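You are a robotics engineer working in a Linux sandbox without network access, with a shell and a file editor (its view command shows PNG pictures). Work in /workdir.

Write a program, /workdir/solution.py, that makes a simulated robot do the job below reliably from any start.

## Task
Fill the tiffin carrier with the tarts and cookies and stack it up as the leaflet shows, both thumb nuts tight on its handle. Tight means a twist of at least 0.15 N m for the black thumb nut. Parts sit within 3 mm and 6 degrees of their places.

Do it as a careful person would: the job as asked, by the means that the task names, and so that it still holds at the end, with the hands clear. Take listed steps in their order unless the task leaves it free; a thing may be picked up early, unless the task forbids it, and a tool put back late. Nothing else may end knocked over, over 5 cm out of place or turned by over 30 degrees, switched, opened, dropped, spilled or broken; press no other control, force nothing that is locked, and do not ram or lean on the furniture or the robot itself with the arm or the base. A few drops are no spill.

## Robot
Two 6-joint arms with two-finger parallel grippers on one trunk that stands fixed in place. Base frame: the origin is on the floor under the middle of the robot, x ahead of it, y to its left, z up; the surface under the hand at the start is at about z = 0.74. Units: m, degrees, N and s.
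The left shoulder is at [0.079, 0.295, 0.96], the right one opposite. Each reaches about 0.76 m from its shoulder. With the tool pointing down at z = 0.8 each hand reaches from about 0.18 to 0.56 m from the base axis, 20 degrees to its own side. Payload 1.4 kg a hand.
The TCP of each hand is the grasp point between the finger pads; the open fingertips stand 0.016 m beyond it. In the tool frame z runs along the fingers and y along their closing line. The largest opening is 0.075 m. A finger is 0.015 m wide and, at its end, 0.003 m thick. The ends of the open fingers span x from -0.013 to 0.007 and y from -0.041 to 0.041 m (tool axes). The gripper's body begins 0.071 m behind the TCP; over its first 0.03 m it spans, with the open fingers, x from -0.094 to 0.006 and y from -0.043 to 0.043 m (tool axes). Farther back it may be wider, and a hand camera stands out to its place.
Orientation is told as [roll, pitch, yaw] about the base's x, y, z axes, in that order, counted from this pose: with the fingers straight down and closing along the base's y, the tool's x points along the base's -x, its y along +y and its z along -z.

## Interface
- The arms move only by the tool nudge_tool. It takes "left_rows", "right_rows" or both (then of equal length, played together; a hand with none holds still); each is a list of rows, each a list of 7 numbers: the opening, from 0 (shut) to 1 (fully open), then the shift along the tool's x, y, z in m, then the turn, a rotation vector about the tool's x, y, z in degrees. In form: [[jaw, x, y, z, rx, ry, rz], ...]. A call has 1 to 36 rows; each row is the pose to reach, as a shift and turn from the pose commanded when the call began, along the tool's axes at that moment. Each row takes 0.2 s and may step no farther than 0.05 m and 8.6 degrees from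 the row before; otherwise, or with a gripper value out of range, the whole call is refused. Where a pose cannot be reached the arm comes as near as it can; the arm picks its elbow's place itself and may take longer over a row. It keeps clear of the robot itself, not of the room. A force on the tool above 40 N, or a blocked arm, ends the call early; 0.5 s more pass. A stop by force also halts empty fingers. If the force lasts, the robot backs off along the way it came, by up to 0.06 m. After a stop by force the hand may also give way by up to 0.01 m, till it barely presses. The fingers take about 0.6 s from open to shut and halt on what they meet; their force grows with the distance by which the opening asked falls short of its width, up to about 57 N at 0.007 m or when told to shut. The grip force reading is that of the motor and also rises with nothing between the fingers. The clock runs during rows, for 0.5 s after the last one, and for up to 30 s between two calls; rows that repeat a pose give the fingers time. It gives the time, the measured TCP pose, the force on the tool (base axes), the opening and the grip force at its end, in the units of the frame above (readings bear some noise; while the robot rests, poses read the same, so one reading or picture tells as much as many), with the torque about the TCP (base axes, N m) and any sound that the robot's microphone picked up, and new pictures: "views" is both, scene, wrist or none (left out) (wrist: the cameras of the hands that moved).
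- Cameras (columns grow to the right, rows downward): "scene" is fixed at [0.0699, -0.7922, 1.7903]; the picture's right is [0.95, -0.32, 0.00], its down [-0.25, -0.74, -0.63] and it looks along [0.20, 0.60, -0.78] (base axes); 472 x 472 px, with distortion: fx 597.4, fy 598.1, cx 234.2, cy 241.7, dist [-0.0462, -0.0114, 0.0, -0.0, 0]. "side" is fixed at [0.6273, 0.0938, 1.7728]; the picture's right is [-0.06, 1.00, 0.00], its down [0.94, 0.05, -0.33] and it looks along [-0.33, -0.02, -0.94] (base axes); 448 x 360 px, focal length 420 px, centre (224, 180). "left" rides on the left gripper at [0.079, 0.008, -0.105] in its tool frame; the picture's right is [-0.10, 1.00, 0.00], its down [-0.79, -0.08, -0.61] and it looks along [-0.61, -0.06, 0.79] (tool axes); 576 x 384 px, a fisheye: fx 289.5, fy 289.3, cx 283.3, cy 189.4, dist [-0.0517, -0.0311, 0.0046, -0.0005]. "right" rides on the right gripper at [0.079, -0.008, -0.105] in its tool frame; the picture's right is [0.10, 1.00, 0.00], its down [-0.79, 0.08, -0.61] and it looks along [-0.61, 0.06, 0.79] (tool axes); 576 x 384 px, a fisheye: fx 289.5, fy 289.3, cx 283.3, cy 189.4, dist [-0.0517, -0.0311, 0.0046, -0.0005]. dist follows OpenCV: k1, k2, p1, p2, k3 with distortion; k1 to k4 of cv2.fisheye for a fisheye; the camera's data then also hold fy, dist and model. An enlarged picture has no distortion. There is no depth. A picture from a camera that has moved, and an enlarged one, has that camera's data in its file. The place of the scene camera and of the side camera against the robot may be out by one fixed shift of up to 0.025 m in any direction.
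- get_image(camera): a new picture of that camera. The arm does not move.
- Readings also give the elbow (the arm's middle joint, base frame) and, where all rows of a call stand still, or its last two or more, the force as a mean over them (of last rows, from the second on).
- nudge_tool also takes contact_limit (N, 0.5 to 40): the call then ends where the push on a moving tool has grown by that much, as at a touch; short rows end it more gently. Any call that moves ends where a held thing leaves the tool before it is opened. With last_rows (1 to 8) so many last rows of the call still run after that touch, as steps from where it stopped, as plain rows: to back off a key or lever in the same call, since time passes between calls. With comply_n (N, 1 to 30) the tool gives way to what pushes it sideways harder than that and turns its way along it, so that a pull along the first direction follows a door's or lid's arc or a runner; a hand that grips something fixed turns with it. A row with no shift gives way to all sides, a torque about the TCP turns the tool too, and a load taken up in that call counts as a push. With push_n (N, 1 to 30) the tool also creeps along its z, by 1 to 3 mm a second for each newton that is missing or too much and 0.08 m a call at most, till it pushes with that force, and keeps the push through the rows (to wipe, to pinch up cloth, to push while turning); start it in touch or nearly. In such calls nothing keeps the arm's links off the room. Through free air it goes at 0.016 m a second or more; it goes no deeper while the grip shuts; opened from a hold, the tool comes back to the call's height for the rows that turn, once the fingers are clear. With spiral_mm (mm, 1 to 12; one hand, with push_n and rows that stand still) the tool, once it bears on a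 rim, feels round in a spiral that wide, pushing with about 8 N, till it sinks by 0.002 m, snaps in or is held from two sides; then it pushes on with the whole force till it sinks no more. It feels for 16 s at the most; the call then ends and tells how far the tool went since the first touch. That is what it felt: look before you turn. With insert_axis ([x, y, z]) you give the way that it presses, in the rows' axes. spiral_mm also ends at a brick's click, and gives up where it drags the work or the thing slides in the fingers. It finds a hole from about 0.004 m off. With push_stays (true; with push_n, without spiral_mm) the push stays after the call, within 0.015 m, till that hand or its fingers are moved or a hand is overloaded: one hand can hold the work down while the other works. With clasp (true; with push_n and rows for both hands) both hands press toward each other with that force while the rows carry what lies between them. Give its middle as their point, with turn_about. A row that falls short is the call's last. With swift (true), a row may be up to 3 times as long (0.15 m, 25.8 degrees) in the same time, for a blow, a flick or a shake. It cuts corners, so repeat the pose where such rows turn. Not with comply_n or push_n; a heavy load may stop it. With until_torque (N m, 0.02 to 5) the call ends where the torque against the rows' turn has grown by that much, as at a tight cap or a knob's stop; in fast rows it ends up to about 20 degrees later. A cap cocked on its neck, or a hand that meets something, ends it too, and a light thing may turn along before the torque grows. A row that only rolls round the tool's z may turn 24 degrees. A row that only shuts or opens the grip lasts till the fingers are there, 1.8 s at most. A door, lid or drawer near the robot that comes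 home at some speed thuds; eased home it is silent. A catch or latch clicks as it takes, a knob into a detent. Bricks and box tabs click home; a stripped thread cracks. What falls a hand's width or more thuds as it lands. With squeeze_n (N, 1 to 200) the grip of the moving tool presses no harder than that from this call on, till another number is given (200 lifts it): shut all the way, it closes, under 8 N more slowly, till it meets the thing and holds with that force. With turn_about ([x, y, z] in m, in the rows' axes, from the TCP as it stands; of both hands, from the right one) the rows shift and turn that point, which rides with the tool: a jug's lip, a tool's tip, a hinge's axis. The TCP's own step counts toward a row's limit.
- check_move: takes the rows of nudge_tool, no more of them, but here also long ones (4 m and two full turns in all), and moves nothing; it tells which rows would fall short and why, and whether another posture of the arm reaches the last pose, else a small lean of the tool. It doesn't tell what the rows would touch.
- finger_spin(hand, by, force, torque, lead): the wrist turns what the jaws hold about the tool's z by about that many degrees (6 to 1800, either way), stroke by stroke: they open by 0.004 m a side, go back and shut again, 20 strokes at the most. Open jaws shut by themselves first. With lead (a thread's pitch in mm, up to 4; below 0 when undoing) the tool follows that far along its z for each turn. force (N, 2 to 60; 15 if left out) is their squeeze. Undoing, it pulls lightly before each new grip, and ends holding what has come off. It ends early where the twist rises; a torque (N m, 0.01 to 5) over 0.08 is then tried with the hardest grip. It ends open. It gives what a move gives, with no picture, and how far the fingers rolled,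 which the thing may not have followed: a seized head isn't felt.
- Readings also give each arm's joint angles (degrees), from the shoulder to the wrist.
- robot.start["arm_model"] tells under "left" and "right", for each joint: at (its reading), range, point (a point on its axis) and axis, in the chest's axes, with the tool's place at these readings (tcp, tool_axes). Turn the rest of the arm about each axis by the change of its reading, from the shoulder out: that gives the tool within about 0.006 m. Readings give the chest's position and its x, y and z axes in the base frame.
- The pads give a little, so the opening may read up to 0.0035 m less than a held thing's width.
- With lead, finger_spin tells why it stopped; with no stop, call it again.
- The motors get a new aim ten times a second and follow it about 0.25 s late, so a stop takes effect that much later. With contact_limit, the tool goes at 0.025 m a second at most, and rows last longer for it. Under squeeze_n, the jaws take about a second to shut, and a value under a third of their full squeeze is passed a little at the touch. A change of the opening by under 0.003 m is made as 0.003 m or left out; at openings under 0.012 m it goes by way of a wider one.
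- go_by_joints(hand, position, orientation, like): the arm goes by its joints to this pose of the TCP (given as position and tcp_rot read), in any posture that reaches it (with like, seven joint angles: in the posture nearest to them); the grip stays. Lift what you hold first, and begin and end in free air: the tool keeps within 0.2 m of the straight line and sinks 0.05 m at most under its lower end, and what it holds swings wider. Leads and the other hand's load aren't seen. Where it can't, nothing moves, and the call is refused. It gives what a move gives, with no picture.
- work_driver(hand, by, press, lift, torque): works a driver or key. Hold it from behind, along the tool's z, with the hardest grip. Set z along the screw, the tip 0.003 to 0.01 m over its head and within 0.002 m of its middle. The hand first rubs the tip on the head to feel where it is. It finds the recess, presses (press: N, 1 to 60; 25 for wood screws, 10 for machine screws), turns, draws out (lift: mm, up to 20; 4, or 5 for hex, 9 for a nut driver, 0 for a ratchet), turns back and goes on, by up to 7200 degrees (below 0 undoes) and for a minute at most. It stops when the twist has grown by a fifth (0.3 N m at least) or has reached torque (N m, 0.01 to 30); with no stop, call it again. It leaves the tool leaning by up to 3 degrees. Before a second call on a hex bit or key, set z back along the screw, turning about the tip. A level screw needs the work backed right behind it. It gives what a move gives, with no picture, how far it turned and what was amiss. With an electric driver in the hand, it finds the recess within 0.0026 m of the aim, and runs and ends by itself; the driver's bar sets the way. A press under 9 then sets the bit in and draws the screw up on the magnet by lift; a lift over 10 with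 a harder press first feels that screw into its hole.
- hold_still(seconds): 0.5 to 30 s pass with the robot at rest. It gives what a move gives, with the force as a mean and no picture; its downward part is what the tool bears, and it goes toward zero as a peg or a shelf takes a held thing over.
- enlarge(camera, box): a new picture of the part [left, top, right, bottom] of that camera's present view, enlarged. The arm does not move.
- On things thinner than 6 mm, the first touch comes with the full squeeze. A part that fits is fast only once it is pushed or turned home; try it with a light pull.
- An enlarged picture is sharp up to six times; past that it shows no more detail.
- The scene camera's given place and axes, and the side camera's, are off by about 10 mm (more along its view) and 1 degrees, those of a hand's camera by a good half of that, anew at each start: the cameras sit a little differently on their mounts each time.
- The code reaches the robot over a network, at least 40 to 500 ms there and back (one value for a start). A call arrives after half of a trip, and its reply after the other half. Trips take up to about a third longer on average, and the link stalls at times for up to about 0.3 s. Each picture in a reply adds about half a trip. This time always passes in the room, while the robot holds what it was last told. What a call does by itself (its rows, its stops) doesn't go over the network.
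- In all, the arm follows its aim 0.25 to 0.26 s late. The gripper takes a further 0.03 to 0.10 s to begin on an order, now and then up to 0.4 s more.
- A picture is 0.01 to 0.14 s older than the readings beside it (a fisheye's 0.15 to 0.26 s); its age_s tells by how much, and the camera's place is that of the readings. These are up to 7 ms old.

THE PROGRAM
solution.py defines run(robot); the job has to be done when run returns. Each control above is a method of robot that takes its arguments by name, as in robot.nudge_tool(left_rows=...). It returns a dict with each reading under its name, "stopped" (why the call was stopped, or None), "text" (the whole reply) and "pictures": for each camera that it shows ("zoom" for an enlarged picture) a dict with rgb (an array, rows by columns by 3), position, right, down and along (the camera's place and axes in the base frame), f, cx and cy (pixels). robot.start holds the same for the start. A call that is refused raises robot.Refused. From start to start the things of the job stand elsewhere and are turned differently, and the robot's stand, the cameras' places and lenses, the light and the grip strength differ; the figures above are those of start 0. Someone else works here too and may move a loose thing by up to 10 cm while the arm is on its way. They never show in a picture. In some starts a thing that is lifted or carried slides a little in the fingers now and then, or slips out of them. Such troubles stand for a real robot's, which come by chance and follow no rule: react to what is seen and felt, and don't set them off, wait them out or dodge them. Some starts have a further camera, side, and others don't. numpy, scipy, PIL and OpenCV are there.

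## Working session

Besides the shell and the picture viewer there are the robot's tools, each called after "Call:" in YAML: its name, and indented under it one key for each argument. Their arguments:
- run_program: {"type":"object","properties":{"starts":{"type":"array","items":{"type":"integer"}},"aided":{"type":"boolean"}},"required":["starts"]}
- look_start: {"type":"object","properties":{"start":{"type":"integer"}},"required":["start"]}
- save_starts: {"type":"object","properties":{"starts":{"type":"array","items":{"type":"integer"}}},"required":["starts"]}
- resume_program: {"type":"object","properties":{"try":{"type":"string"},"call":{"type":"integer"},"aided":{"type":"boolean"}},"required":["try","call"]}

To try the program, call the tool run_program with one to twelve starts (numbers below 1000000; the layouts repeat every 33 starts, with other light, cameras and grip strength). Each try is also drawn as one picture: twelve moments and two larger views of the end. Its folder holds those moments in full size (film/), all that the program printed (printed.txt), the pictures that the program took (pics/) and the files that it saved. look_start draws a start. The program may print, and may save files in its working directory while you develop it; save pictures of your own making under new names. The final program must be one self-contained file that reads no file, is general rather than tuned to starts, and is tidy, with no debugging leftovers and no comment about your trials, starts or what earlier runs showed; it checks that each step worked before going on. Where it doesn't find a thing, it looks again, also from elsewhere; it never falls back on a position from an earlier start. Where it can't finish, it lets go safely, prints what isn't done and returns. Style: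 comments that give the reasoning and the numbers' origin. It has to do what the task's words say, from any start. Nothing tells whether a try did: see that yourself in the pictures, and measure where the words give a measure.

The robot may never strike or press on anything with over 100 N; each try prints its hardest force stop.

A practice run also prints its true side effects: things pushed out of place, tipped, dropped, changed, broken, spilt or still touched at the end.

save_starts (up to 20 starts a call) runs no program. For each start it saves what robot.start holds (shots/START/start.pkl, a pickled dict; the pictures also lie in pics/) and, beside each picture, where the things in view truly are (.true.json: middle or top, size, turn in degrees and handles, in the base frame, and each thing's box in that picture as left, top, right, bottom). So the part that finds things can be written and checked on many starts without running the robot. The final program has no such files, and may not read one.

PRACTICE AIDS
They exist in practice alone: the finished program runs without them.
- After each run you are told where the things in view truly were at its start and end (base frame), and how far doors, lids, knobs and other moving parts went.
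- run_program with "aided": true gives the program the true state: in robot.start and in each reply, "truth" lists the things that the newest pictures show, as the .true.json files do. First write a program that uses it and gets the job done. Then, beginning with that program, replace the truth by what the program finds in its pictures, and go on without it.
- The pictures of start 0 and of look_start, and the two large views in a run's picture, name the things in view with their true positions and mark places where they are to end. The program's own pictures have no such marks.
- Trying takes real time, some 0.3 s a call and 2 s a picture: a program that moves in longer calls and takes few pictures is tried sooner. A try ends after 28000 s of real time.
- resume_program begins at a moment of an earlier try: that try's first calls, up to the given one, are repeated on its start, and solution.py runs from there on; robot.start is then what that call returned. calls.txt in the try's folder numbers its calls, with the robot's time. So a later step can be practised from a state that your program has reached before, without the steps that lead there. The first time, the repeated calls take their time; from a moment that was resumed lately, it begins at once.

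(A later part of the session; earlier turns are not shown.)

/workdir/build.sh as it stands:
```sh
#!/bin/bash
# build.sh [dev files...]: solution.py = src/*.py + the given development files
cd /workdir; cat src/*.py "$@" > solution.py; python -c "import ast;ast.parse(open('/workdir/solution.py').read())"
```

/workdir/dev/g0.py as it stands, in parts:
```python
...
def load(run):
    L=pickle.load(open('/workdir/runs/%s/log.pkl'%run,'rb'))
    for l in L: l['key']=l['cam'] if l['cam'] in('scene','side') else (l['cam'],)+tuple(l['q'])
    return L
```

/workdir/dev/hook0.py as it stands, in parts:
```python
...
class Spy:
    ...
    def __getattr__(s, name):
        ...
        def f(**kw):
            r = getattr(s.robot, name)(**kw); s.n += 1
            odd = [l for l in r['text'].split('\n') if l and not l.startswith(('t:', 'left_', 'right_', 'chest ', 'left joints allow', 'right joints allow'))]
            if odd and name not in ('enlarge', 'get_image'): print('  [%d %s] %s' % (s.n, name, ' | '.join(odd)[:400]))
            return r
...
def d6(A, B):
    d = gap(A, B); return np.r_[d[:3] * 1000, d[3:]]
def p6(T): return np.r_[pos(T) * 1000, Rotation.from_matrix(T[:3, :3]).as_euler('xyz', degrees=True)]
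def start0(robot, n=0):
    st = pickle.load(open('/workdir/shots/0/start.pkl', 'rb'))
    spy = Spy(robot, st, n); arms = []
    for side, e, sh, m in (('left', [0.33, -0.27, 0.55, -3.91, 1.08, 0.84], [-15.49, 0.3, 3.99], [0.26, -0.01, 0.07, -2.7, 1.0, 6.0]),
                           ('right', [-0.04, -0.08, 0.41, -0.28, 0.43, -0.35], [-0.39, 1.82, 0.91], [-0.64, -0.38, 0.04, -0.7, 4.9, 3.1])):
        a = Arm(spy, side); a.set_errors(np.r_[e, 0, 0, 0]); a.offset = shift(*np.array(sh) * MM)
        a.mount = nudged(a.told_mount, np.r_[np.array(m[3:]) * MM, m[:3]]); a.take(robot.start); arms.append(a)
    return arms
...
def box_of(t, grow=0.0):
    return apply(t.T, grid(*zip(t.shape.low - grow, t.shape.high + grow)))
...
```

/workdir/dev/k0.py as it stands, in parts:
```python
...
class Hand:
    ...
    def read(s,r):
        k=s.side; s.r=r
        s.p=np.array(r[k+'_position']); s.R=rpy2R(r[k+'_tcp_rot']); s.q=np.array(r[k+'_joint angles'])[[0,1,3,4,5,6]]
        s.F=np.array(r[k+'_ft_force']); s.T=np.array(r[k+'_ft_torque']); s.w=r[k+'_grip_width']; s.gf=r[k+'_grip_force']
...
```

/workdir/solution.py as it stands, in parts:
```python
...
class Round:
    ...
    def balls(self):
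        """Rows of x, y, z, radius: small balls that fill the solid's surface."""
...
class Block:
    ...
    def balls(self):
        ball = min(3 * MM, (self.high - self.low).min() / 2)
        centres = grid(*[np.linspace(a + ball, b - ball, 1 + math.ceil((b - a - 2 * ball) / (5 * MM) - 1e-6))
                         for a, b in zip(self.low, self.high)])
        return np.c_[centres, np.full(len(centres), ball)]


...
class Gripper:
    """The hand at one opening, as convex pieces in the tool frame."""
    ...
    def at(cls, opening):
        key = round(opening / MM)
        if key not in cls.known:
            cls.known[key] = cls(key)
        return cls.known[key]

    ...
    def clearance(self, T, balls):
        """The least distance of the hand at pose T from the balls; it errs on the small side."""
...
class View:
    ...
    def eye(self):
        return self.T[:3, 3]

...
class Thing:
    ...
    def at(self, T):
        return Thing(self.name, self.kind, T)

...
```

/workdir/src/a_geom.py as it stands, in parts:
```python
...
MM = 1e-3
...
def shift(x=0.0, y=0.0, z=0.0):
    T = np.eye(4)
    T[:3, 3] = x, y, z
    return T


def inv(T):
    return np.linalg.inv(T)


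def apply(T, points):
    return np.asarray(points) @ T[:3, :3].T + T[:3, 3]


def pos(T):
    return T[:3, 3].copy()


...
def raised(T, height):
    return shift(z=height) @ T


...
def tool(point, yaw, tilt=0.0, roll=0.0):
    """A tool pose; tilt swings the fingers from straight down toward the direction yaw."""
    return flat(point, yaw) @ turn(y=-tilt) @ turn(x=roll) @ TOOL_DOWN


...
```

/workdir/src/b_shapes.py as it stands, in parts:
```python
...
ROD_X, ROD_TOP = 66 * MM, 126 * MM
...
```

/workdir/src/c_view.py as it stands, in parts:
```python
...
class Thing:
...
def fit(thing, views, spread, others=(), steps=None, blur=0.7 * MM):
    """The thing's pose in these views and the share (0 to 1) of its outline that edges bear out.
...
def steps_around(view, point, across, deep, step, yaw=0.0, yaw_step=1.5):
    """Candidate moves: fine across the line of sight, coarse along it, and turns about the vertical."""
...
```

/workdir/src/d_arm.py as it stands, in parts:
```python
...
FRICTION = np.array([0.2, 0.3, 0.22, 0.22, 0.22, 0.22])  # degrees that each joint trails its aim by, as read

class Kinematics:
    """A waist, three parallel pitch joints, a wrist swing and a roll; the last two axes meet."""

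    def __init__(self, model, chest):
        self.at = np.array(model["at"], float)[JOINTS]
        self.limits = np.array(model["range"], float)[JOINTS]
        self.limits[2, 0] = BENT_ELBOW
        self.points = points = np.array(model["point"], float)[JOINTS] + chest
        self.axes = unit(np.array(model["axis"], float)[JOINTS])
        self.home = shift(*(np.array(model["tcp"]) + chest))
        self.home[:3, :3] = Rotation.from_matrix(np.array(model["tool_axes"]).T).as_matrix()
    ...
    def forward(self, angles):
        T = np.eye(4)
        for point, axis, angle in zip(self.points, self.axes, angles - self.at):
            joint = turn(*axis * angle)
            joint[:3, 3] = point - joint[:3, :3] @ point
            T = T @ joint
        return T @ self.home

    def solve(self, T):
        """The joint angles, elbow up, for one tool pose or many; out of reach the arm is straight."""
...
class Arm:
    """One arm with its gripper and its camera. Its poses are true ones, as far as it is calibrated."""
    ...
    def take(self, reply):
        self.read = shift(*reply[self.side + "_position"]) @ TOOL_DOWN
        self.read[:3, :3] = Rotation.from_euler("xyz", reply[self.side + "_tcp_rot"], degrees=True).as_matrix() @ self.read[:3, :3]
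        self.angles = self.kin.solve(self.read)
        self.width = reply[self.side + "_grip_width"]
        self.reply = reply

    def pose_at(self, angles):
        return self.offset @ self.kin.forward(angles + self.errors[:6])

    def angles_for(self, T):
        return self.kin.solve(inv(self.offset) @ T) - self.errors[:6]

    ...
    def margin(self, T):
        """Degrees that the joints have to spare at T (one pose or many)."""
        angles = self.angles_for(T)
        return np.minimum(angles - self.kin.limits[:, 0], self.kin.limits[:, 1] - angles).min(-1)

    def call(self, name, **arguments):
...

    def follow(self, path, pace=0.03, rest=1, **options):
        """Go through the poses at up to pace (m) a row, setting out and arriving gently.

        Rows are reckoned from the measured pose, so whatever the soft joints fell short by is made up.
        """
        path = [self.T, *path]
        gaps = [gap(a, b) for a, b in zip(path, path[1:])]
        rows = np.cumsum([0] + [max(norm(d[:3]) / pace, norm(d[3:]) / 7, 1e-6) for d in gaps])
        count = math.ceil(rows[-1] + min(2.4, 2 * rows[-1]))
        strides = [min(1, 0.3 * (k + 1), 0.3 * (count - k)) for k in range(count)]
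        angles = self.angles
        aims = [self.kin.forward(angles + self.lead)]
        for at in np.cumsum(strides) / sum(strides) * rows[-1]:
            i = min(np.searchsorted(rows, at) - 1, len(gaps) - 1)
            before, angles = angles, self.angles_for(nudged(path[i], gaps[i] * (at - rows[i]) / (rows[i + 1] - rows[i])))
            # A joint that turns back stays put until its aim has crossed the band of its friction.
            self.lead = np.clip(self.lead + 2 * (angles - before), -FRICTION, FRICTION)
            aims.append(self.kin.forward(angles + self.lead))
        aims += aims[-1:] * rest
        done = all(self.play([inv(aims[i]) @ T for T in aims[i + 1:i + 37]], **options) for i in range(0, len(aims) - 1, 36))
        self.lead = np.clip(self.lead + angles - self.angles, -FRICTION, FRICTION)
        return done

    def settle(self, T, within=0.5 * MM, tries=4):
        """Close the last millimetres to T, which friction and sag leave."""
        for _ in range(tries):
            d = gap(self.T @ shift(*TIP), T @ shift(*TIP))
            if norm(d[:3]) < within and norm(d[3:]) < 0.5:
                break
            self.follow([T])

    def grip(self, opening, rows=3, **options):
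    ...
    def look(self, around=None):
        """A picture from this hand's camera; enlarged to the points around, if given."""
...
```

View /tmp/a.png

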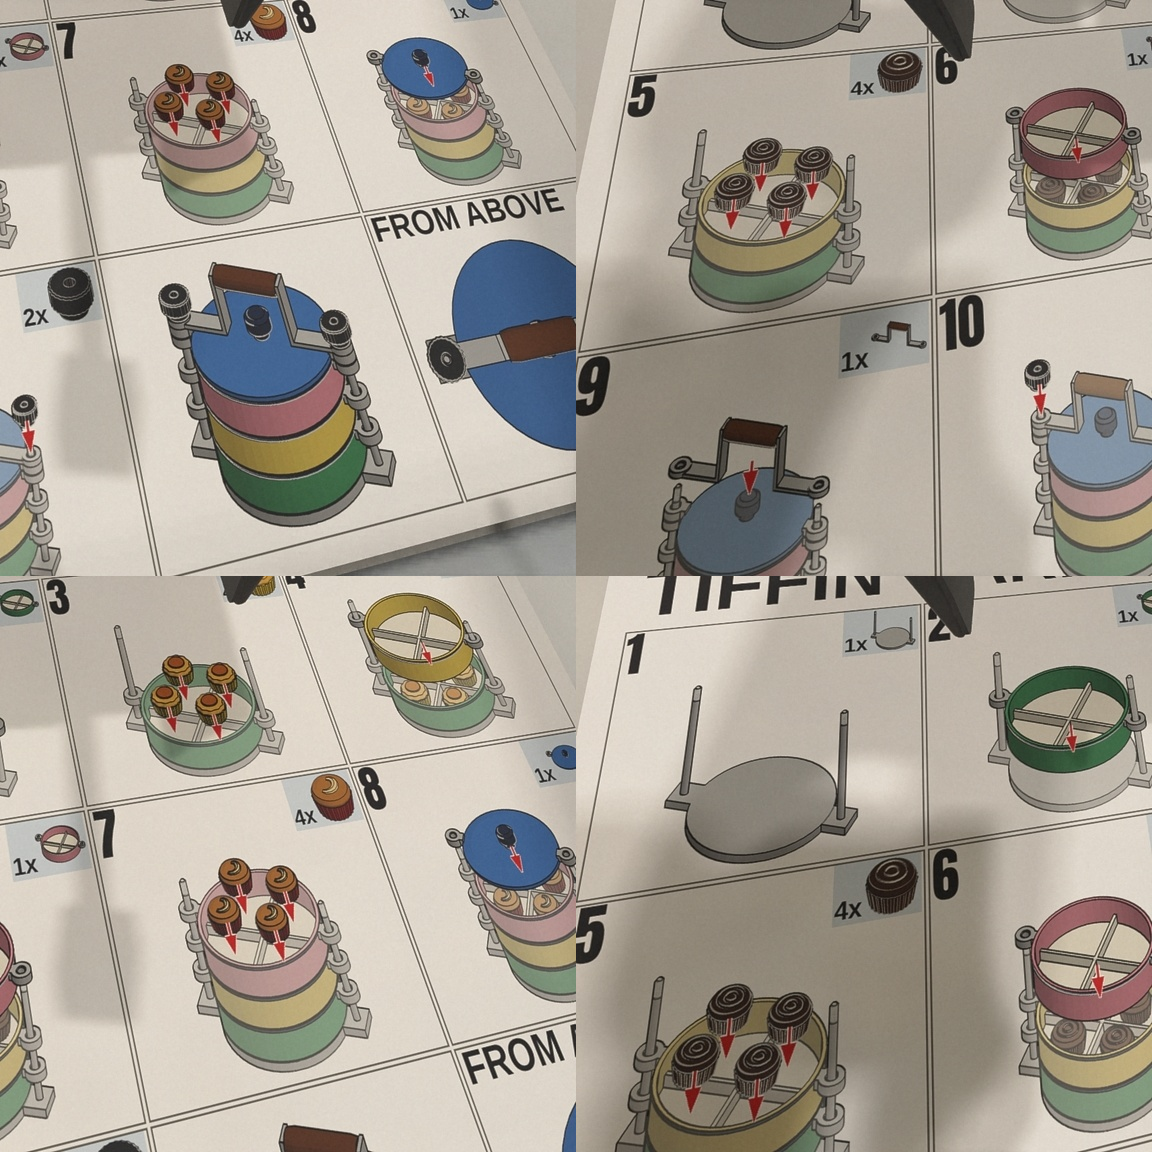

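View /workdir/runs/009_start0/film.png

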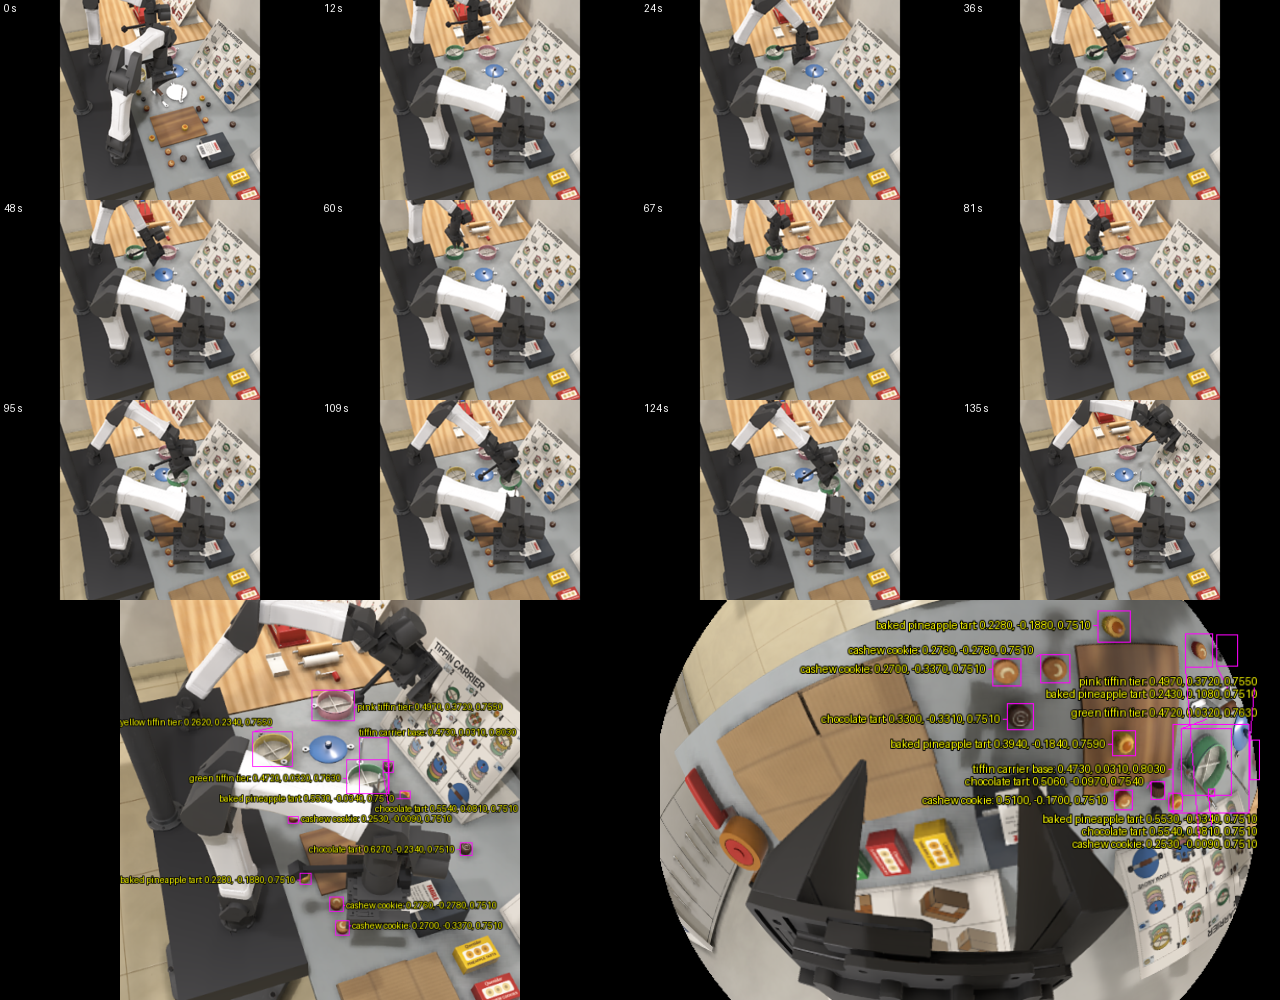

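```bash
cd /workdir && python - <<'E'
s=open('/workdir/src/d_arm.py').read()
s=s.replace('''            self.lead = np.clip(self.lead + 2 * (angles - before), -FRICTION, FRICTION)
''','''            self.lead = np.clip(self.lead + push * (angles - before), -FRICTION, FRICTION)
''')
s=s.replace('''        angles = self.angles
        aims =''','''        angles = self.angles
        push = np.clip(abs(self.angles_for(path[-1]) - angles) / FRICTION - 1, 0, 1)  # small moves would overshoot
        aims =''')
open('/workdir/src/d_arm.py','w').write(s)
s=open('/workdir/dev/hook0.py').read()
s=s.replace("'right joints allow')","'right joints allow', 'stops so far')")
open('/workdir/dev/hook0.py','w').write(s)
E
cat > dev/x3.py <<'E'
def run(robot):
    n, held, bT = pickle.load(open('/workdir/runs/007_start0/s.pkl', 'rb'))
    L, R = start0(robot, n); L.opening = 0
    base = Thing('base', 'base', bT); tier = Thing('green', 'tier', L.T @ held)
    over = ROD_TOP - 0.021
    def measure(tag):
        nonlocal held
        tier.T = L.T @ held
        v = L.look(np.r_[box_of(tier), apply(base.T, [[ROD_X, 0, 0.1], [-ROD_X, 0, 0.1]])])
        tier.T = fit(tier, [v], [.003, .003, .003, 3, 3, 3], steps=steps_around(v, tier.middle, .003, .003, .001, 1.5))[0]
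        base.T = fit(base, [v], [.004, .004, .004, .7, .7, 1.5], [tier], steps=steps_around(v, base.middle, .005, .003, .001, 1.5))[0]
        held = inv(L.T) @ tier.T
        rel = inv(base.T) @ tier.T
        print(tag, 'eyes', (apply(rel, [[ROD_X, 0, .021], [-ROD_X, 0, .021]]) - [[ROD_X, 0, ROD_TOP], [-ROD_X, 0, ROD_TOP]]).ravel() * 1000, 'F', L.reply['left_ft_force'], 'base', p6(base.T))
    for off in [(0, 0), (0, 0), (1, 0), (0, 1), (-1.5, 0), (0, -1.5), (2, 0), (0, 2), (-2.5, 0), (0, -2.5), (1.5, 1.5)]:
        def goal(z): return base.T @ shift(off[0] * MM, off[1] * MM, z) @ inv(held)
        print('off', off)
        L.follow([goal(over + 0.008)], pace=0.008); L.follow([goal(over + 0.002)], pace=0.004); L.settle(goal(over + 0.002))
        measure(' above')
        L.follow([raised(L.T, -0.010)], pace=0.003)
        measure(' down ')
        L.follow([raised(L.T, over + 0.008 - (inv(base.T) @ L.T @ held)[2, 3])], pace=0.004)
E
./build.sh dev/hook0.py dev/x3.py
```

```text
(no output)
```

Call:
resume_program:
  try: "007_start0"
  call: 63

```text
start 0: the program ran to its end; ended at 237 s after 103 calls; force stops 0; side effects: tiffin green is still touched; picture: runs/010_start0/film.png
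truly, at the start (base frame, m): tiffin carrier base middle [0.44, 0.05, 0.803], turned -90.0 degrees; green tiffin tier middle [0.304, 0.433, 0.755], turned 18.0 degrees; baked pineapple tart middle [0.394, -0.184, 0.759], turned 106.0 degrees; baked pineapple tart middle [0.228, -0.188, 0.751], turned -98.0 degrees; baked pineapple tart middle [0.243, 0.108, 0.751], turned -37.0 degrees; baked pineapple tart middle [0.553, -0.034, 0.751], turned 155.0 degrees; yellow tiffin tier middle [0.262, 0.234, 0.755], turned -75.0 degrees; chocolate tart middle [0.506, -0.097, 0.754], turned -96.0 degrees; chocolate tart middle [0.554, 0.081, 0.751], turned -48.0 degrees; chocolate tart middle [0.627, -0.234, 0.751], turned 127.0 degrees; chocolate tart middle [0.33, -0.331, 0.751], turned -125.0 degrees; pink tiffin tier middle [0.497, 0.372, 0.755], turned 0.0 degrees; cashew cookie middle [0.253, -0.009, 0.751], turned 142.0 degrees; cashew cookie middle [0.51, -0.17, 0.751], turned 29.0 degrees; cashew cookie middle [0.276, -0.278, 0.751], turned 82.0 degrees; cashew cookie middle [0.27, -0.337, 0.751], turned -170.0 degrees
truly, at the end (base frame, m): tiffin carrier base middle [0.44, 0.05, 0.803], turned -90.0 degrees; green tiffin tier middle [0.439, 0.05, 0.863], turned -90.0 degrees; baked pineapple tart middle [0.394, -0.184, 0.759], turned 106.0 degrees; baked pineapple tart middle [0.228, -0.188, 0.751], turned -98.0 degrees; baked pineapple tart middle [0.243, 0.108, 0.751], turned -37.0 degrees; baked pineapple tart middle [0.553, -0.034, 0.751], turned 155.0 degrees; yellow tiffin tier middle [0.262, 0.234, 0.755], turned -75.0 degrees; chocolate tart middle [0.506, -0.097, 0.754], turned -96.0 degrees; chocolate tart middle [0.554, 0.081, 0.751], turned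 -48.0 degrees; chocolate tart middle [0.627, -0.234, 0.751], turned 127.0 degrees; chocolate tart middle [0.33, -0.331, 0.751], turned -125.0 degrees; pink tiffin tier middle [0.497, 0.372, 0.755], turned 0.0 degrees; cashew cookie middle [0.253, -0.009, 0.751], turned 142.0 degrees; cashew cookie middle [0.51, -0.17, 0.751], turned 29.0 degrees; cashew cookie middle [0.276, -0.278, 0.751], turned 82.0 degrees; cashew cookie middle [0.27, -0.337, 0.751], turned -170.0 degrees
 0)
   settle [2.4 0.8 1.  0.6 0.4]
 above eyes [0.22 1.32 2.16 0.22 0.93 1.53] F [-0.4, -0.3, -1.0] base [440.41  48.7  741.44   0.33  -0.56 -90.37]
 down  eyes [ 0.19  0.94 -8.18  0.2   0.5  -8.91] F [-0.1, 0.2, -1.6] base [440.16  48.53 741.74   0.19  -0.57 -90.46]
off (0, 1)
   settle [2.4 1.7 0.2]
 above eyes [-0.29  1.31  1.54 -0.29  0.79  1.89] F [1.8, -1.4, -1.5] base [440.26  48.45 741.93   0.27  -0.55 -90.43]
 down  eyes [-0.09  1.34 -7.58 -0.09  0.8  -7.48] F [-0.5, 0.3, 0.2] base [440.44  48.99 741.66   0.23  -0.53 -90.36]
off (-1.5, 0)
   settle [3.8 0.7 0.7 2.1 2.1]
 above eyes [-1.77 -1.2   0.19 -1.77 -0.95  0.88] F [-3.2, 3.4, -1.0] base [440.34  48.72 741.89   0.16  -0.5  -90.35]
 down  eyes [ -0.33   0.2  -10.18  -0.33   0.32  -9.8 ] F [1.2, -0.2, -0.3] base [440.37  49.43 741.5    0.22  -0.54 -90.37]
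off (0, -1.5)
   settle [5.5 0.6 0.5]
 above eyes [-0.52 -1.78  2.09 -0.52 -1.73  1.59] F [-0.4, 0.6, -2.0] base [440.62  49.07 741.55   0.27  -0.63 -90.47]
 down  eyes [ 0.37 -0.23 -4.08  0.38  0.05 -5.34] F [-0.3, -0.4, -0.2] base [440.16  48.6  741.68   0.25  -0.54 -90.38]
off (2, 0)
   settle [3.3 1.6 1.3 1.1 1.6]
 above eyes [2.92 1.18 2.34 2.92 1.15 2.38] F [1.6, -0.3, -0.1] base [440.42  48.54 741.61   0.3   -0.56 -90.47]
 down  eyes [ 3.01  1.26 -0.12  3.01  1.16  0.21] F [0.6, 0.4, 3.3] base [440.55  48.82 741.6    0.26  -0.61 -90.43]
off (0, 2)
   settle [1.  0.1]
 above eyes [0.9  0.88 2.5  0.91 1.56 1.8 ] F [1.8, -0.7, -2.3] base [441.21  49.71 741.71   0.3   -0.64 -90.22]
 down  eyes [-0.1   0.5  -5.48 -0.1   0.84 -6.77] F [0.6, -0.9, -0.7] base [440.94  49.59 741.64   0.24  -0.6  -90.24]
off (-2.5, 0)
   settle [3.1 1.2 1.  1.5 1.5]
 above eyes [-2.81 -0.51  0.35 -2.81 -0.62 -0.01] F [0.3, 0.2, -1.3] base [440.72  49.41 741.63   0.21  -0.43 -90.26]
 down  eyes [-2.84 -0.25  0.08 -2.84 -0.31 -0.07] F [2.8, -2.7, 5.8] base [440.96  50.17 741.31   0.2   -0.38 -90.18]
off (0, -2.5)
   settle [2.6 2.1 1.5 2.9 1.6]
 above eyes [-0.06 -2.73  3.59 -0.06 -2.75  3.52] F [0.1, -0.2, -1.9] base [441.13  49.65 741.38   0.29  -0.65 -90.33]
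 down  eyes [ 0.89 -0.17 -4.43  0.9  -0.09 -6.04] F [0.1, -0.1, -0.5] base [440.8   49.34 741.78   0.23  -0.57 -90.34]
off (1.5, 1.5)
   settle [1.5 1.  1.9 1.2 2.3]
 above eyes [ 0.99  1.05 -0.36  0.99  0.93 -0.02] F [0.1, 0.0, -1.2] base [440.75  49.06 741.6    0.24  -0.61 -90.43]
 down  eyes [  0.89   1.02 -10.29   0.89   0.86  -9.61] F [0.1, -0.4, -0.5] base [440.67  49.3  741.47   0.28  -0.58 -90.46]
```

```bash
cd /workdir && cat > dev/x2.py <<'E'
def run(robot):
    spy = Spy(robot); L, R = Arm(spy, 'left'), Arm(spy, 'right'); rng = np.random.default_rng(0); log = {}
    for a, P in zip((L, R), [tool([0.50, 0.3, 0.93], 0, 20), tool([0.5, -0.3, 0.93], 0, 20)]): a.follow([P])
    aim = {a: a.kin.solve(a.read) for a in (L, R)}
    def go(tag, ds):
        kw = {}
        for a in (L, R):
            Ss = [inv(a.kin.forward(aim[a])) @ a.kin.forward(aim[a] + d) for d in ds]; aim[a] = aim[a] + ds[-1]
            kw[a.side + '_rows'] = [[1.0, *pos(S).tolist(), *Rotation.from_matrix(S[:3, :3]).as_rotvec(degrees=True).tolist()] for S in Ss]
        r = spy.nudge_tool(**kw)
        for a in (L, R): a.take(r)
        log.setdefault(tag, []).append([[aim[a], a.angles, np.r_[pos(a.kin.forward(aim[a])), pos(a.read)] * 1000] for a in (L, R)])
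    sg = np.array([1, -1, 1, 1, 1, 1.])
    for rep in range(2):
        for k in range(22): go('ramp', [sg * .08])
        for k in range(3): go('ramp', [sg * 0])
        for k in range(22): go('ramp', [sg * -.08])
    for tag, amps in (('plain', [0]), ('d1', [.6, -.45, .3, -.2, .1, 0]), ('d2', [.5, -.5, .4, -.4, .3, -.3, .2, -.2, .1, -.1, 0]), ('one', [-1, -1, -.66, -.33, 0]), ('one2', [-1.2, -1.2, -1.2, 0, 0])):
        for k in range(14):
            d = rng.normal(size=6) * .2; go(tag, [d + sg * x for x in amps])
    pickle.dump({k: np.array(v) for k, v in log.items()}, open('log.pkl', 'wb'))
E
./build.sh dev/hook0.py dev/x2.py
```

```text
(no output)
```

Call:
run_program:
  starts: [0]

```text
start 0: the program ran to its end; ended at 234 s after 166 calls; force stops 0; side effects: none; picture: runs/011_start0/film.png
truly, at the start (base frame, m): tiffin carrier base middle [0.44, 0.05, 0.803], turned -90.0 degrees; green tiffin tier middle [0.304, 0.433, 0.755], turned 18.0 degrees; baked pineapple tart middle [0.394, -0.184, 0.759], turned 106.0 degrees; baked pineapple tart middle [0.228, -0.188, 0.751], turned -98.0 degrees; baked pineapple tart middle [0.243, 0.108, 0.751], turned -37.0 degrees; baked pineapple tart middle [0.553, -0.034, 0.751], turned 155.0 degrees; yellow tiffin tier middle [0.262, 0.234, 0.755], turned -75.0 degrees; chocolate tart middle [0.506, -0.097, 0.754], turned -96.0 degrees; chocolate tart middle [0.554, 0.081, 0.751], turned -48.0 degrees; chocolate tart middle [0.627, -0.234, 0.751], turned 127.0 degrees; chocolate tart middle [0.33, -0.331, 0.751], turned -125.0 degrees; pink tiffin tier middle [0.497, 0.372, 0.755], turned 0.0 degrees; cashew cookie middle [0.253, -0.009, 0.751], turned 142.0 degrees; cashew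 cookie middle [0.51, -0.17, 0.751], turned 29.0 degrees; cashew cookie middle [0.276, -0.278, 0.751], turned 82.0 degrees; cashew cookie middle [0.27, -0.337, 0.751], turned -170.0 degrees
truly, at the end (base frame, m): tiffin carrier base middle [0.44, 0.05, 0.803], turned -90.0 degrees; green tiffin tier middle [0.304, 0.433, 0.755], turned 18.0 degrees; baked pineapple tart middle [0.394, -0.184, 0.759], turned 106.0 degrees; baked pineapple tart middle [0.228, -0.188, 0.751], turned -98.0 degrees; baked pineapple tart middle [0.243, 0.108, 0.751], turned -37.0 degrees; baked pineapple tart middle [0.553, -0.034, 0.751], turned 155.0 degrees; yellow tiffin tier middle [0.262, 0.234, 0.755], turned -75.0 degrees; chocolate tart middle [0.506, -0.097, 0.754], turned -96.0 degrees; chocolate tart middle [0.554, 0.081, 0.751], turned -48.0 degrees; chocolate tart middle [0.627, -0.234, 0.751], turned 127.0 degrees; chocolate tart middle [0.33, -0.331, 0.751], turned -125.0 degrees; pink tiffin tier middle [0.497, 0.372, 0.755], turned 0.0 degrees; cashew cookie middle [0.253, -0.009, 0.751], turned 142.0 degrees; cashew cookie middle [0.51, -0.17, 0.751], turned 29.0 degrees; cashew cookie middle [0.276, -0.278, 0.751], turned 82.0 degrees; cashew cookie middle [0.27, -0.337, 0.751], turned -170.0 degrees
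```

```bash
cd /workdir && cat > dev/plot.py <<'E'
import numpy as np,cv2
def plot(series,w=380,h=260,title=''):
    im=np.full((h,w,3),255,np.uint8); A=np.concatenate([np.c_[x,y] for x,y in series]); lo,hi=A.min(0),A.max(0)+1e-9
    for k,(x,y) in enumerate(series):
        P=((np.c_[x,y]-lo)/(hi-lo)*[w-20,-(h-30)]+[10,h-10]).astype(np.int32); c=[(200,0,0),(0,0,220),(0,150,0),(200,0,200)][k%4]
        cv2.polylines(im,[P],False,c,1,cv2.LINE_AA)
        for p in P: cv2.circle(im,tuple(map(int,p)),2,c,-1)
    cv2.putText(im,'%s x %.2f..%.2f y %.2f..%.2f'%(title,lo[0],hi[0],lo[1],hi[1]),(2,12),0,.4,(0,0,0))
    return im
E
python - <<'E'
import pickle,numpy as np,sys,cv2
sys.path.insert(0,'dev'); from plot import plot
np.set_printoptions(suppress=True,linewidth=220,precision=2)
A=pickle.load(open('runs/011_start0/log.pkl','rb'))
B=A['ramp']; ims=[[plot([(B[i:i+47,a,0,j],B[i:i+47,a,1,j]) for i in(0,47)],title='arm%d J%d'%(a,j)) for j in (0,1,3)] for a in(0,1)]
cv2.imwrite('/tmp/a.png',np.vstack([np.hstack(r) for r in ims]))
for k,B in A.items():
    for a in(0,1):
        l=B[:,a,0]-B[:,a,1]; e=B[:,a,2,:3]-B[:,a,2,3:]
        print(k,a,l.mean(0),l.std(0),'xyz',e.mean(0),e.std(0))
E
```

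```text
ramp 0 [ 0.11 -0.38  0.15  0.64  0.28  0.5 ] [0.19 0.2  0.26 0.3  0.3  0.32] xyz [-3.17 -0.37  1.58] [0.95 0.88 1.48]
ramp 1 [ 0.26 -0.6   0.62  0.22  0.4   0.37] [0.18 0.22 0.3  0.37 0.25 0.27] xyz [-3.46  1.01  1.08] [0.94 0.87 1.61]
plain 0 [ 0.05 -0.08  0.32  0.42  0.13  0.28] [0.16 0.11 0.2  0.18 0.18 0.16] xyz [-3.22 -0.18 -1.32] [0.93 0.98 1.05]
plain 1 [ 0.22 -0.39  0.71  0.08  0.28  0.32] [0.15 0.08 0.16 0.16 0.17 0.1 ] xyz [-3.39  1.07 -0.87] [0.68 0.86 0.96]
d1 0 [ 0.   -0.33  0.4   0.37  0.26  0.33] [0.06 0.07 0.14 0.11 0.1  0.12] xyz [-3.2   0.46  0.16] [0.47 0.38 0.48]
d1 1 [ 0.13 -0.57  0.77  0.12  0.26  0.26] [0.09 0.12 0.22 0.15 0.08 0.09] xyz [-3.72  0.48  0.24] [0.67 0.62 0.84]
d2 0 [ 0.09 -0.42  0.43  0.39  0.34  0.4 ] [0.08 0.1  0.18 0.14 0.13 0.09] xyz [-3.34 -0.06  0.66] [0.41 0.38 0.78]
d2 1 [ 0.18 -0.66  0.8   0.16  0.32  0.32] [0.05 0.11 0.24 0.2  0.07 0.08] xyz [-3.9   0.73  0.72] [0.31 0.33 0.66]
one 0 [ 0.18 -0.75  0.64  0.6   0.48  0.48] [0.1  0.13 0.25 0.26 0.15 0.14] xyz [-4.91 -0.41  1.93] [0.66 0.52 0.29]
one 1 [ 0.33 -0.91  0.81  0.54  0.46  0.37] [0.07 0.18 0.26 0.2  0.08 0.14] xyz [-5.39  1.58  2.24] [0.51 0.53 0.53]
one2 0 [ 0.28 -0.81  0.57  0.62  0.51  0.55] [0.11 0.16 0.32 0.25 0.19 0.12] xyz [-4.7  -1.08  2.62] [0.9  0.58 0.68]
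one2 1 [ 0.41 -1.11  1.05  0.3   0.49  0.44] [0.09 0.11 0.3  0.22 0.17 0.13] xyz [-5.4   2.12  2.69] [0.59 0.45 0.96]
```

View /tmp/a.png

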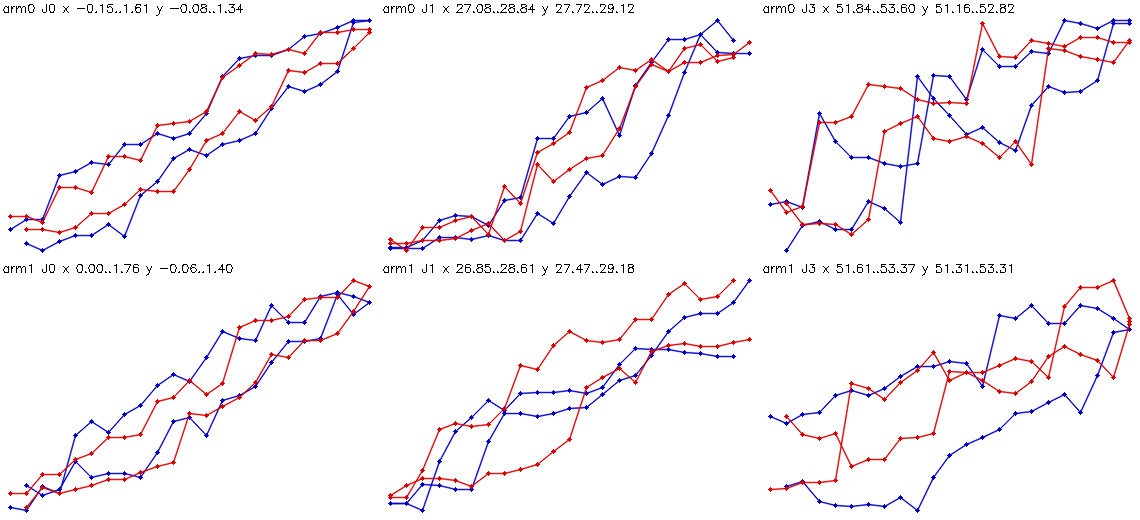

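```bash
cd /workdir && python - <<'E'
import pickle,numpy as np,sys,cv2
np.set_printoptions(suppress=True,linewidth=220,precision=3)
A=pickle.load(open('runs/008_start0/log.pkl','rb'))
for a in(0,1):
  for p in (0,40):
    d=A[p:p+40,a,1]-A[p:p+40,a,2]; print(d.mean(0),d.std(0))
A=pickle.load(open('runs/011_start0/log.pkl','rb'))['ramp']
print(A[18:30,0,1]); print(A[18:30,0,2,3:])
E
cat runs/010_start0/pics/$(ls runs/010_start0/pics | grep zoom.json | head -1)
```

```text
[-0.018 -0.026  0.033 -0.006 -0.008 -0.03 ] [0.034 0.047 0.066 0.059 0.035 0.04 ]
[-0.016 -0.021  0.013  0.014  0.003 -0.022] [0.039 0.045 0.057 0.048 0.042 0.049]
[ 0.021  0.001 -0.007  0.016 -0.001  0.019] [0.039 0.048 0.064 0.058 0.045 0.04 ]
[ 0.009 -0.038  0.06  -0.025  0.011  0.009] [0.038 0.059 0.084 0.074 0.048 0.033]
[[ 0.936 27.905 81.109 52.303 91.069  0.79 ]
 [ 1.02  27.778 81.161 52.379 91.096  0.869]
 [ 1.323 27.735 81.198 52.793 91.591  0.875]
 [ 1.337 27.736 81.197 52.794 91.595  0.888]
 [ 1.337 27.736 81.197 52.794 91.595  0.888]
 [ 1.337 27.734 81.177 52.816 91.595  0.888]
 [ 1.337 27.734 81.177 52.816 91.595  0.888]
 [ 1.337 27.734 81.177 52.816 91.595  0.888]
 [ 1.293 27.732 81.146 52.757 91.609  1.225]
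 [ 1.251 27.8   81.044 52.789 91.596  1.186]
 [ 1.237 27.798 81.026 52.81  91.591  1.172]
 [ 1.154 27.786 81.07  52.575 91.569  1.093]]
[[490.1 295.4 928.5]
 [489.6 294.8 929.1]
 [487.7 294.  929. ]
 [487.7 293.9 929. ]
 [487.7 293.9 929. ]
 [487.7 293.9 929.1]
 [487.7 293.9 929.1]
 [487.7 293.9 929.1]
 [488.1 294.  929.3]
 [488.4 294.3 929.3]
 [488.4 294.4 929.4]
 [489.2 295.  929.4]]
{"position": [0.3218, 0.0624, 0.951], "right": [0.1052, 0.993, 0.053], "down": [0.6062, -0.1062, 0.7882], "along": [0.7884, -0.0508, -0.6131], "f": 248.7, "cx": 282.7, "cy": 302.8, "age_s": 0.22}
```

```bash
cd /workdir && python - <<'E'
s=open('/workdir/src/d_arm.py').read()
s=s.replace("def follow(self, path, pace=0.03, rest=1, **options):","def follow(self, path, pace=0.03, rest=1, shake=False, **options):")
s=s.replace('''        aims += aims[-1:] * rest
''','''        if shake:
            aims += [self.kin.forward(angles + sway) for sway in SHAKE]
        aims += aims[-1:] * rest
''')
s=s.replace('''        self.lead = np.clip(self.lead + angles - self.angles, -FRICTION, FRICTION)
''','''        self.lead = np.zeros(6) if shake else np.clip(self.lead + angles - self.angles, -FRICTION, FRICTION)
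''')
s=s.replace('''

class Kinematics''','''# A sway of the aims that dies away leaves each joint in the middle of that band; with these signs the
# joints' sways mostly cancel at the fingers.
SHAKE = np.outer([0.5, -0.5, 0.4, -0.35, 0.3, -0.25, 0.2, -0.1, 0], [1, 1, -1, 1, 1, 1])


class Kinematics''')
s=s.replace('''            self.follow([T])
''','''            self.follow([T], rest=0, shake=True)
''')
open('/workdir/src/d_arm.py','w').write(s)
E
./build.sh dev/hook0.py; cat > /tmp/t.py <<'E'
exec(open('/workdir/solution.py').read())
class Rb: 
    start=pickle.load(open('/workdir/shots/0/start.pkl','rb')); Refused=Exception
L,R=start0(Rb)
for a,P in((L,tool([0.45,0.1,0.8],0,20)),(R,tool([0.45,-0.1,0.8],0,0))):
    q=a.angles_for(P); print(np.array([d6(P,a.pose_at(q+e))[:3] for e in np.eye(6)]).T, d6(P,a.pose_at(q+SHAKE[0]*2)))
for level in (0,1):
  base=Thing('b','base',np.eye(4)); z=.008+.03*level; tier=Thing('t','tier',shift(z=z))
  others=[Thing('p','pastry',shift(a*.0223,b*.0223,z+.004)) for a,b in((1,-1),(-1,1),(-1,-1))]
  B=np.concatenate([t.balls() for t in [base,tier]+others])
  for h in((0.009,0.012) if level==0 else (0.010,)):
    print('level',level,'tip height',h); print('yaw  ',' '.join('%3d'%y for y in range(-180,180,15)))
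    for tilt in(-10,0,10,20,30,40,50):
        row=[]
        for yaw in range(-180,180,15):
            T=tool([.0223,.0223,z+.004+h],yaw,tilt)@shift(z=-0.013)
            row.append(min(Gripper.at(.033).clearance(raised(T,d),B) for d in(0,.01,.025,.045)))
        print('%4d '%tilt,' '.join('%3d'%round(c*1000) if c>0 else '  .' for c in row))
E
python /tmp/t.py
```

```text
[[-3.55 -2.6  -5.66 -3.75  1.3   0.01]
 [-7.03  1.35  2.92  1.94  2.63 -0.76]
 [ 0.01 -7.51 -4.44 -0.59  0.15  0.01]] [-2.91 -4.84 -3.53  0.97  0.43  0.24]
[[-3.53 -2.62 -5.   -3.82  1.2  -0.  ]
 [ 6.77 -1.2  -2.29 -1.75 -2.65  0.76]
 [-0.02 -7.28 -3.49  0.71 -0.32 -0.02]] [-3.7   4.24 -3.39 -1.33  0.47  0.01]
level 0 tip height 0.009
yaw   -180 -165 -150 -135 -120 -105 -90 -75 -60 -45 -30 -15   0  15  30  45  60  75  90 105 120 135 150 165
 -10    .   .   .   .   0   .   .   .   .   .   .   .   .   .   .   .   .   .   .   .   .   .   .   .
   0    .   .   .   .   .   .   .   .   .   .   .   .   .   .   .   .   .   .   .   .   .   .   .   .
  10    .   1   .   .   .   .   .   .   .   .   .   .   .   .   .   .   .   .   .   .   .   .   .   .
  20    .   .   .   .   .   .   .   .   .   .   .   .   .   .   .   .   .   .   .   .   .   .   .   .
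  30    .   .   .   .   .   .   .   .   .   .   .   .   .   .   .   .   .   .   .   .   .   .   .   .
  40    .   .   .   .   .   .   .   .   .   .   .   .   0   .   .   .   .   .   .   .   .   .   .   .
  50    .   .   .   .   .   .   .   .   .   .   .   .   .   .   .   .   .   .   .   .   .   .   .   .
level 0 tip height 0.012
yaw   -180 -165 -150 -135 -120 -105 -90 -75 -60 -45 -30 -15   0  15  30  45  60  75  90 105 120 135 150 165
 -10    .   .   .   .   1   .   .   .   .   .   .   .   .   .   .   .   .   .   .   .   .   .   .   .
   0    .   .   .   .   .   .   .   .   .   .   .   .   .   .   .   .   .   .   .   .   .   .   .   .
  10    .   1   .   .   .   .   .   .   .   .   .   .   .   .   .   .   .   .   .   .   .   .   .   .
  20    .   .   .   .   .   .   .   .   .   .   .   .   .   .   .   .   .   .   .   .   .   .   .   .
  30    .   .   .   .   .   .   .   .   .   .   .   .   .   .   .   .   .   .   .   .   .   .   .   .
  40    .   .   .   .   .   .   .   .   .   .   .   .   1   .   1   .   1   .   .   .   .   .   .   .
  50    .   .   .   .   .   .   .   .   .   .   .   .   .   .   .   .   1   0   .   .   .   .   .   .
level 1 tip height 0.01
yaw   -180 -165 -150 -135 -120 -105 -90 -75 -60 -45 -30 -15   0  15  30  45  60  75  90 105 120 135 150 165
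 -10    .   .   .   .   0   0   .   .   .   .   .   .   .   .   .   .   .   .   .   .   .   .   .   .
   0    .   1   .   2   1   1   .   .   .   .   .   .   .   .   .   .   .   .   .   .   .   .   .   .
  10    .   1   1   2   1   0   .   .   .   .   .   .   .   .   .   .   .   .   .   .   .   .   .   .
  20    .   .   .   2   1   .   .   .   .   .   .   .   .   .   0   2   1   .   .   .   .   .   .   .
  30    .   .   .   1   .   .   .   .   .   .   .   .   .   .   0   2   0   .   .   .   .   .   .   .
  40    .   .   .   .   .   .   .   .   .   .   .   .   0   .   0   1   0   .   0   .   .   .   .   .
  50    .   .   .   .   .   .   .   .   .   .   .   .   .   .   .   .   .   .   0   .   .   .   .   .
```

```bash
cd /workdir && cat > /tmp/t.py <<'E'
exec(open('/workdir/solution.py').read())
for level in (0,1):
  base=Thing('b','base',np.eye(4)); z=.008+.03*level; tier=Thing('t','tier',shift(z=z))
  others=[Thing('p','pastry',shift(a*.0223,b*.0223,z+.004)) for a,b in((1,-1),(-1,1),(-1,-1))]
  B=np.concatenate([t.balls() for t in [base,tier]+others])
  for drop in((0.002,0.006,0.01) if level==0 else (0.002,.006)):
    print('level',level,'drop',drop); print('yaw  ',' '.join('%3d'%y for y in range(-180,180,15)))
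    for tilt in(-10,0,10,20,30,40,50,60):
        row=[]
        for yaw in range(-180,180,15):
            T=tool([.0217,.0217,z+.004+.0134+drop],yaw,tilt)@shift(z=-0.012)
            row.append(min(Gripper.at(.032).clearance(raised(T,d),B) for d in(0,.01,.025,.045)))
        print('%4d '%tilt,' '.join('%3d'%round(c*1000) if c>0 else '  .' for c in row))
E
python /tmp/t.py
```

```text
level 0 drop 0.002
yaw   -180 -165 -150 -135 -120 -105 -90 -75 -60 -45 -30 -15   0  15  30  45  60  75  90 105 120 135 150 165
 -10    .   .   .   .   2   .   .   .   .   .   .   .   .   .   .   .   .   .   .   .   .   .   .   .
   0    .   .   .   .   .   .   .   .   .   .   .   .   .   .   .   .   .   .   .   .   .   .   1   .
  10    0   3   0   .   .   .   .   .   .   .   .   .   .   .   .   .   .   .   .   .   .   .   0   .
  20    .   .   .   .   .   .   .   .   .   .   .   .   .   .   .   .   .   .   .   .   .   0   .   .
  30    .   .   .   .   .   .   .   .   .   .   0   .   .   .   .   2   .   .   .   .   .   .   .   .
  40    .   .   .   .   .   .   .   .   .   .   1   .   2   .   2   .   3   .   .   .   .   .   .   .
  50    .   .   .   .   .   .   .   .   .   .   .   .   .   .   .   .   3   2   .   .   .   .   .   .
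  60    .   .   .   .   .   .   .   .   .   .   .   .   .   .   .   .   2   2   1   .   .   .   .   .
level 0 drop 0.006
yaw   -180 -165 -150 -135 -120 -105 -90 -75 -60 -45 -30 -15   0  15  30  45  60  75  90 105 120 135 150 165
 -10    .   .   .   .   5   .   .   .   .   .   .   .   .   .   .   .   .   .   .   .   .   .   1   .
   0    .   .   .   .   .   .   .   .   .   .   .   .   .   .   .   .   .   .   .   .   .   .   1   .
  10    .   3   .   .   .   .   .   .   .   .   .   .   .   .   .   .   .   .   .   .   .   1   1   .
  20    1   .   .   .   .   .   .   .   .   .   1   0   .   .   .   .   .   .   .   .   .   1   .   1
  30    .   .   .   .   .   2   0   .   .   .   1   0   .   .   .   3   .   .   .   .   .   .   .   .
  40    .   .   .   .   1   0   .   .   .   .   1   .   3   .   2   .   4   1   .   .   .   .   .   .
  50    .   .   .   1   .   .   .   .   .   .   1   .   .   .   .   .   4   3   .   .   .   .   .   .
  60    .   .   .   .   .   .   .   .   .   .   .   .   .   .   .   .   4   4   2   .   .   .   .   .
level 0 drop 0.01
yaw   -180 -165 -150 -135 -120 -105 -90 -75 -60 -45 -30 -15   0  15  30  45  60  75  90 105 120 135 150 165
 -10    .   .   .   .   5   .   .   .   .   .   .   .   .   .   .   .   1   .   .   .   .   0   2   .
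   0    .   .   .   .   .   .   .   .   .   .   .   .   .   .   .   .   .   1   0   0   .   1   2   .
  10    .   4   .   .   .   .   .   .   .   .   .   .   .   .   .   .   .   .   .   1   1   2   2   0
  20    2   .   .   .   .   .   .   .   .   .   1   1   .   .   .   .   .   .   .   .   .   2   1   2
  30    .   .   .   .   .   2   2   .   .   2   2   1   0   .   .   4   3   .   .   .   .   .   .   .
  40    .   .   .   .   3   2   1   .   0   0   2   .   3   .   3   .   5   4   .   .   .   .   .   .
  50    .   .   .   3   1   1   .   .   0   0   2   .   .   .   .   .   5   5   0   .   .   .   .   .
  60    .   .   .   1   1   .   .   .   .   .   1   .   .   .   .   .   6   5   3   .   .   .   .   .
level 1 drop 0.002
yaw   -180 -165 -150 -135 -120 -105 -90 -75 -60 -45 -30 -15   0  15  30  45  60  75  90 105 120 135 150 165
 -10    .   .   .   .   2   1   1   .   .   .   .   .   .   .   .   .   .   .   .   .   .   .   .   .
   0    .   2   .   3   2   2   1   .   .   .   .   .   .   .   .   0   .   .   .   .   .   .   1   1
  10    1   3   3   3   3   2   1   .   .   .   .   .   .   .   1   2   1   .   .   .   .   .   0   0
  20    0   1   .   4   3   1   1   .   .   .   .   .   .   .   2   3   2   1   .   .   .   0   .   .
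  30    .   .   .   3   1   0   .   .   .   .   0   .   1   2   2   4   2   2   0   .   .   .   .   .
  40    .   .   .   1   .   .   .   .   .   .   1   1   2   2   3   4   3   2   2   .   .   .   .   .
  50    .   .   .   .   .   .   .   .   .   .   .   .   .   .   .   .   3   2   2   .   .   .   .   .
  60    .   .   .   .   .   .   .   .   .   .   .   .   .   .   .   .   2   2   1   .   .   .   .   .
level 1 drop 0.006
yaw   -180 -165 -150 -135 -120 -105 -90 -75 -60 -45 -30 -15   0  15  30  45  60  75  90 105 120 135 150 165
 -10    .   0   .   2   5   4   2   .   .   .   .   .   .   .   .   .   .   .   .   .   .   .   1   .
   0    .   4   .   6   6   4   2   .   .   .   .   .   .   .   0   2   0   .   .   .   .   .   1   1
  10    1   3   5   5   6   3   2   .   .   .   .   .   .   .   2   4   3   0   .   .   .   1   1   1
  20    1   2   .   5   5   2   2   .   0   1   1   0   1   .   3   5   3   2   0   1   0   1   .   1
  30    .   .   .   5   3   2   0   .   .   .   1   0   2   3   4   6   4   4   1   .   .   1   .   .
  40    .   .   .   3   1   0   .   .   .   .   1   1   3   3   4   6   4   3   2   .   .   .   .   .
  50    .   .   .   1   .   .   .   .   .   .   1   .   .   1   .   .   4   3   2   .   .   .   .   .
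  60    .   .   .   .   .   .   .   .   .   .   .   .   .   .   .   .   4   4   3   .   .   .   .   .
```

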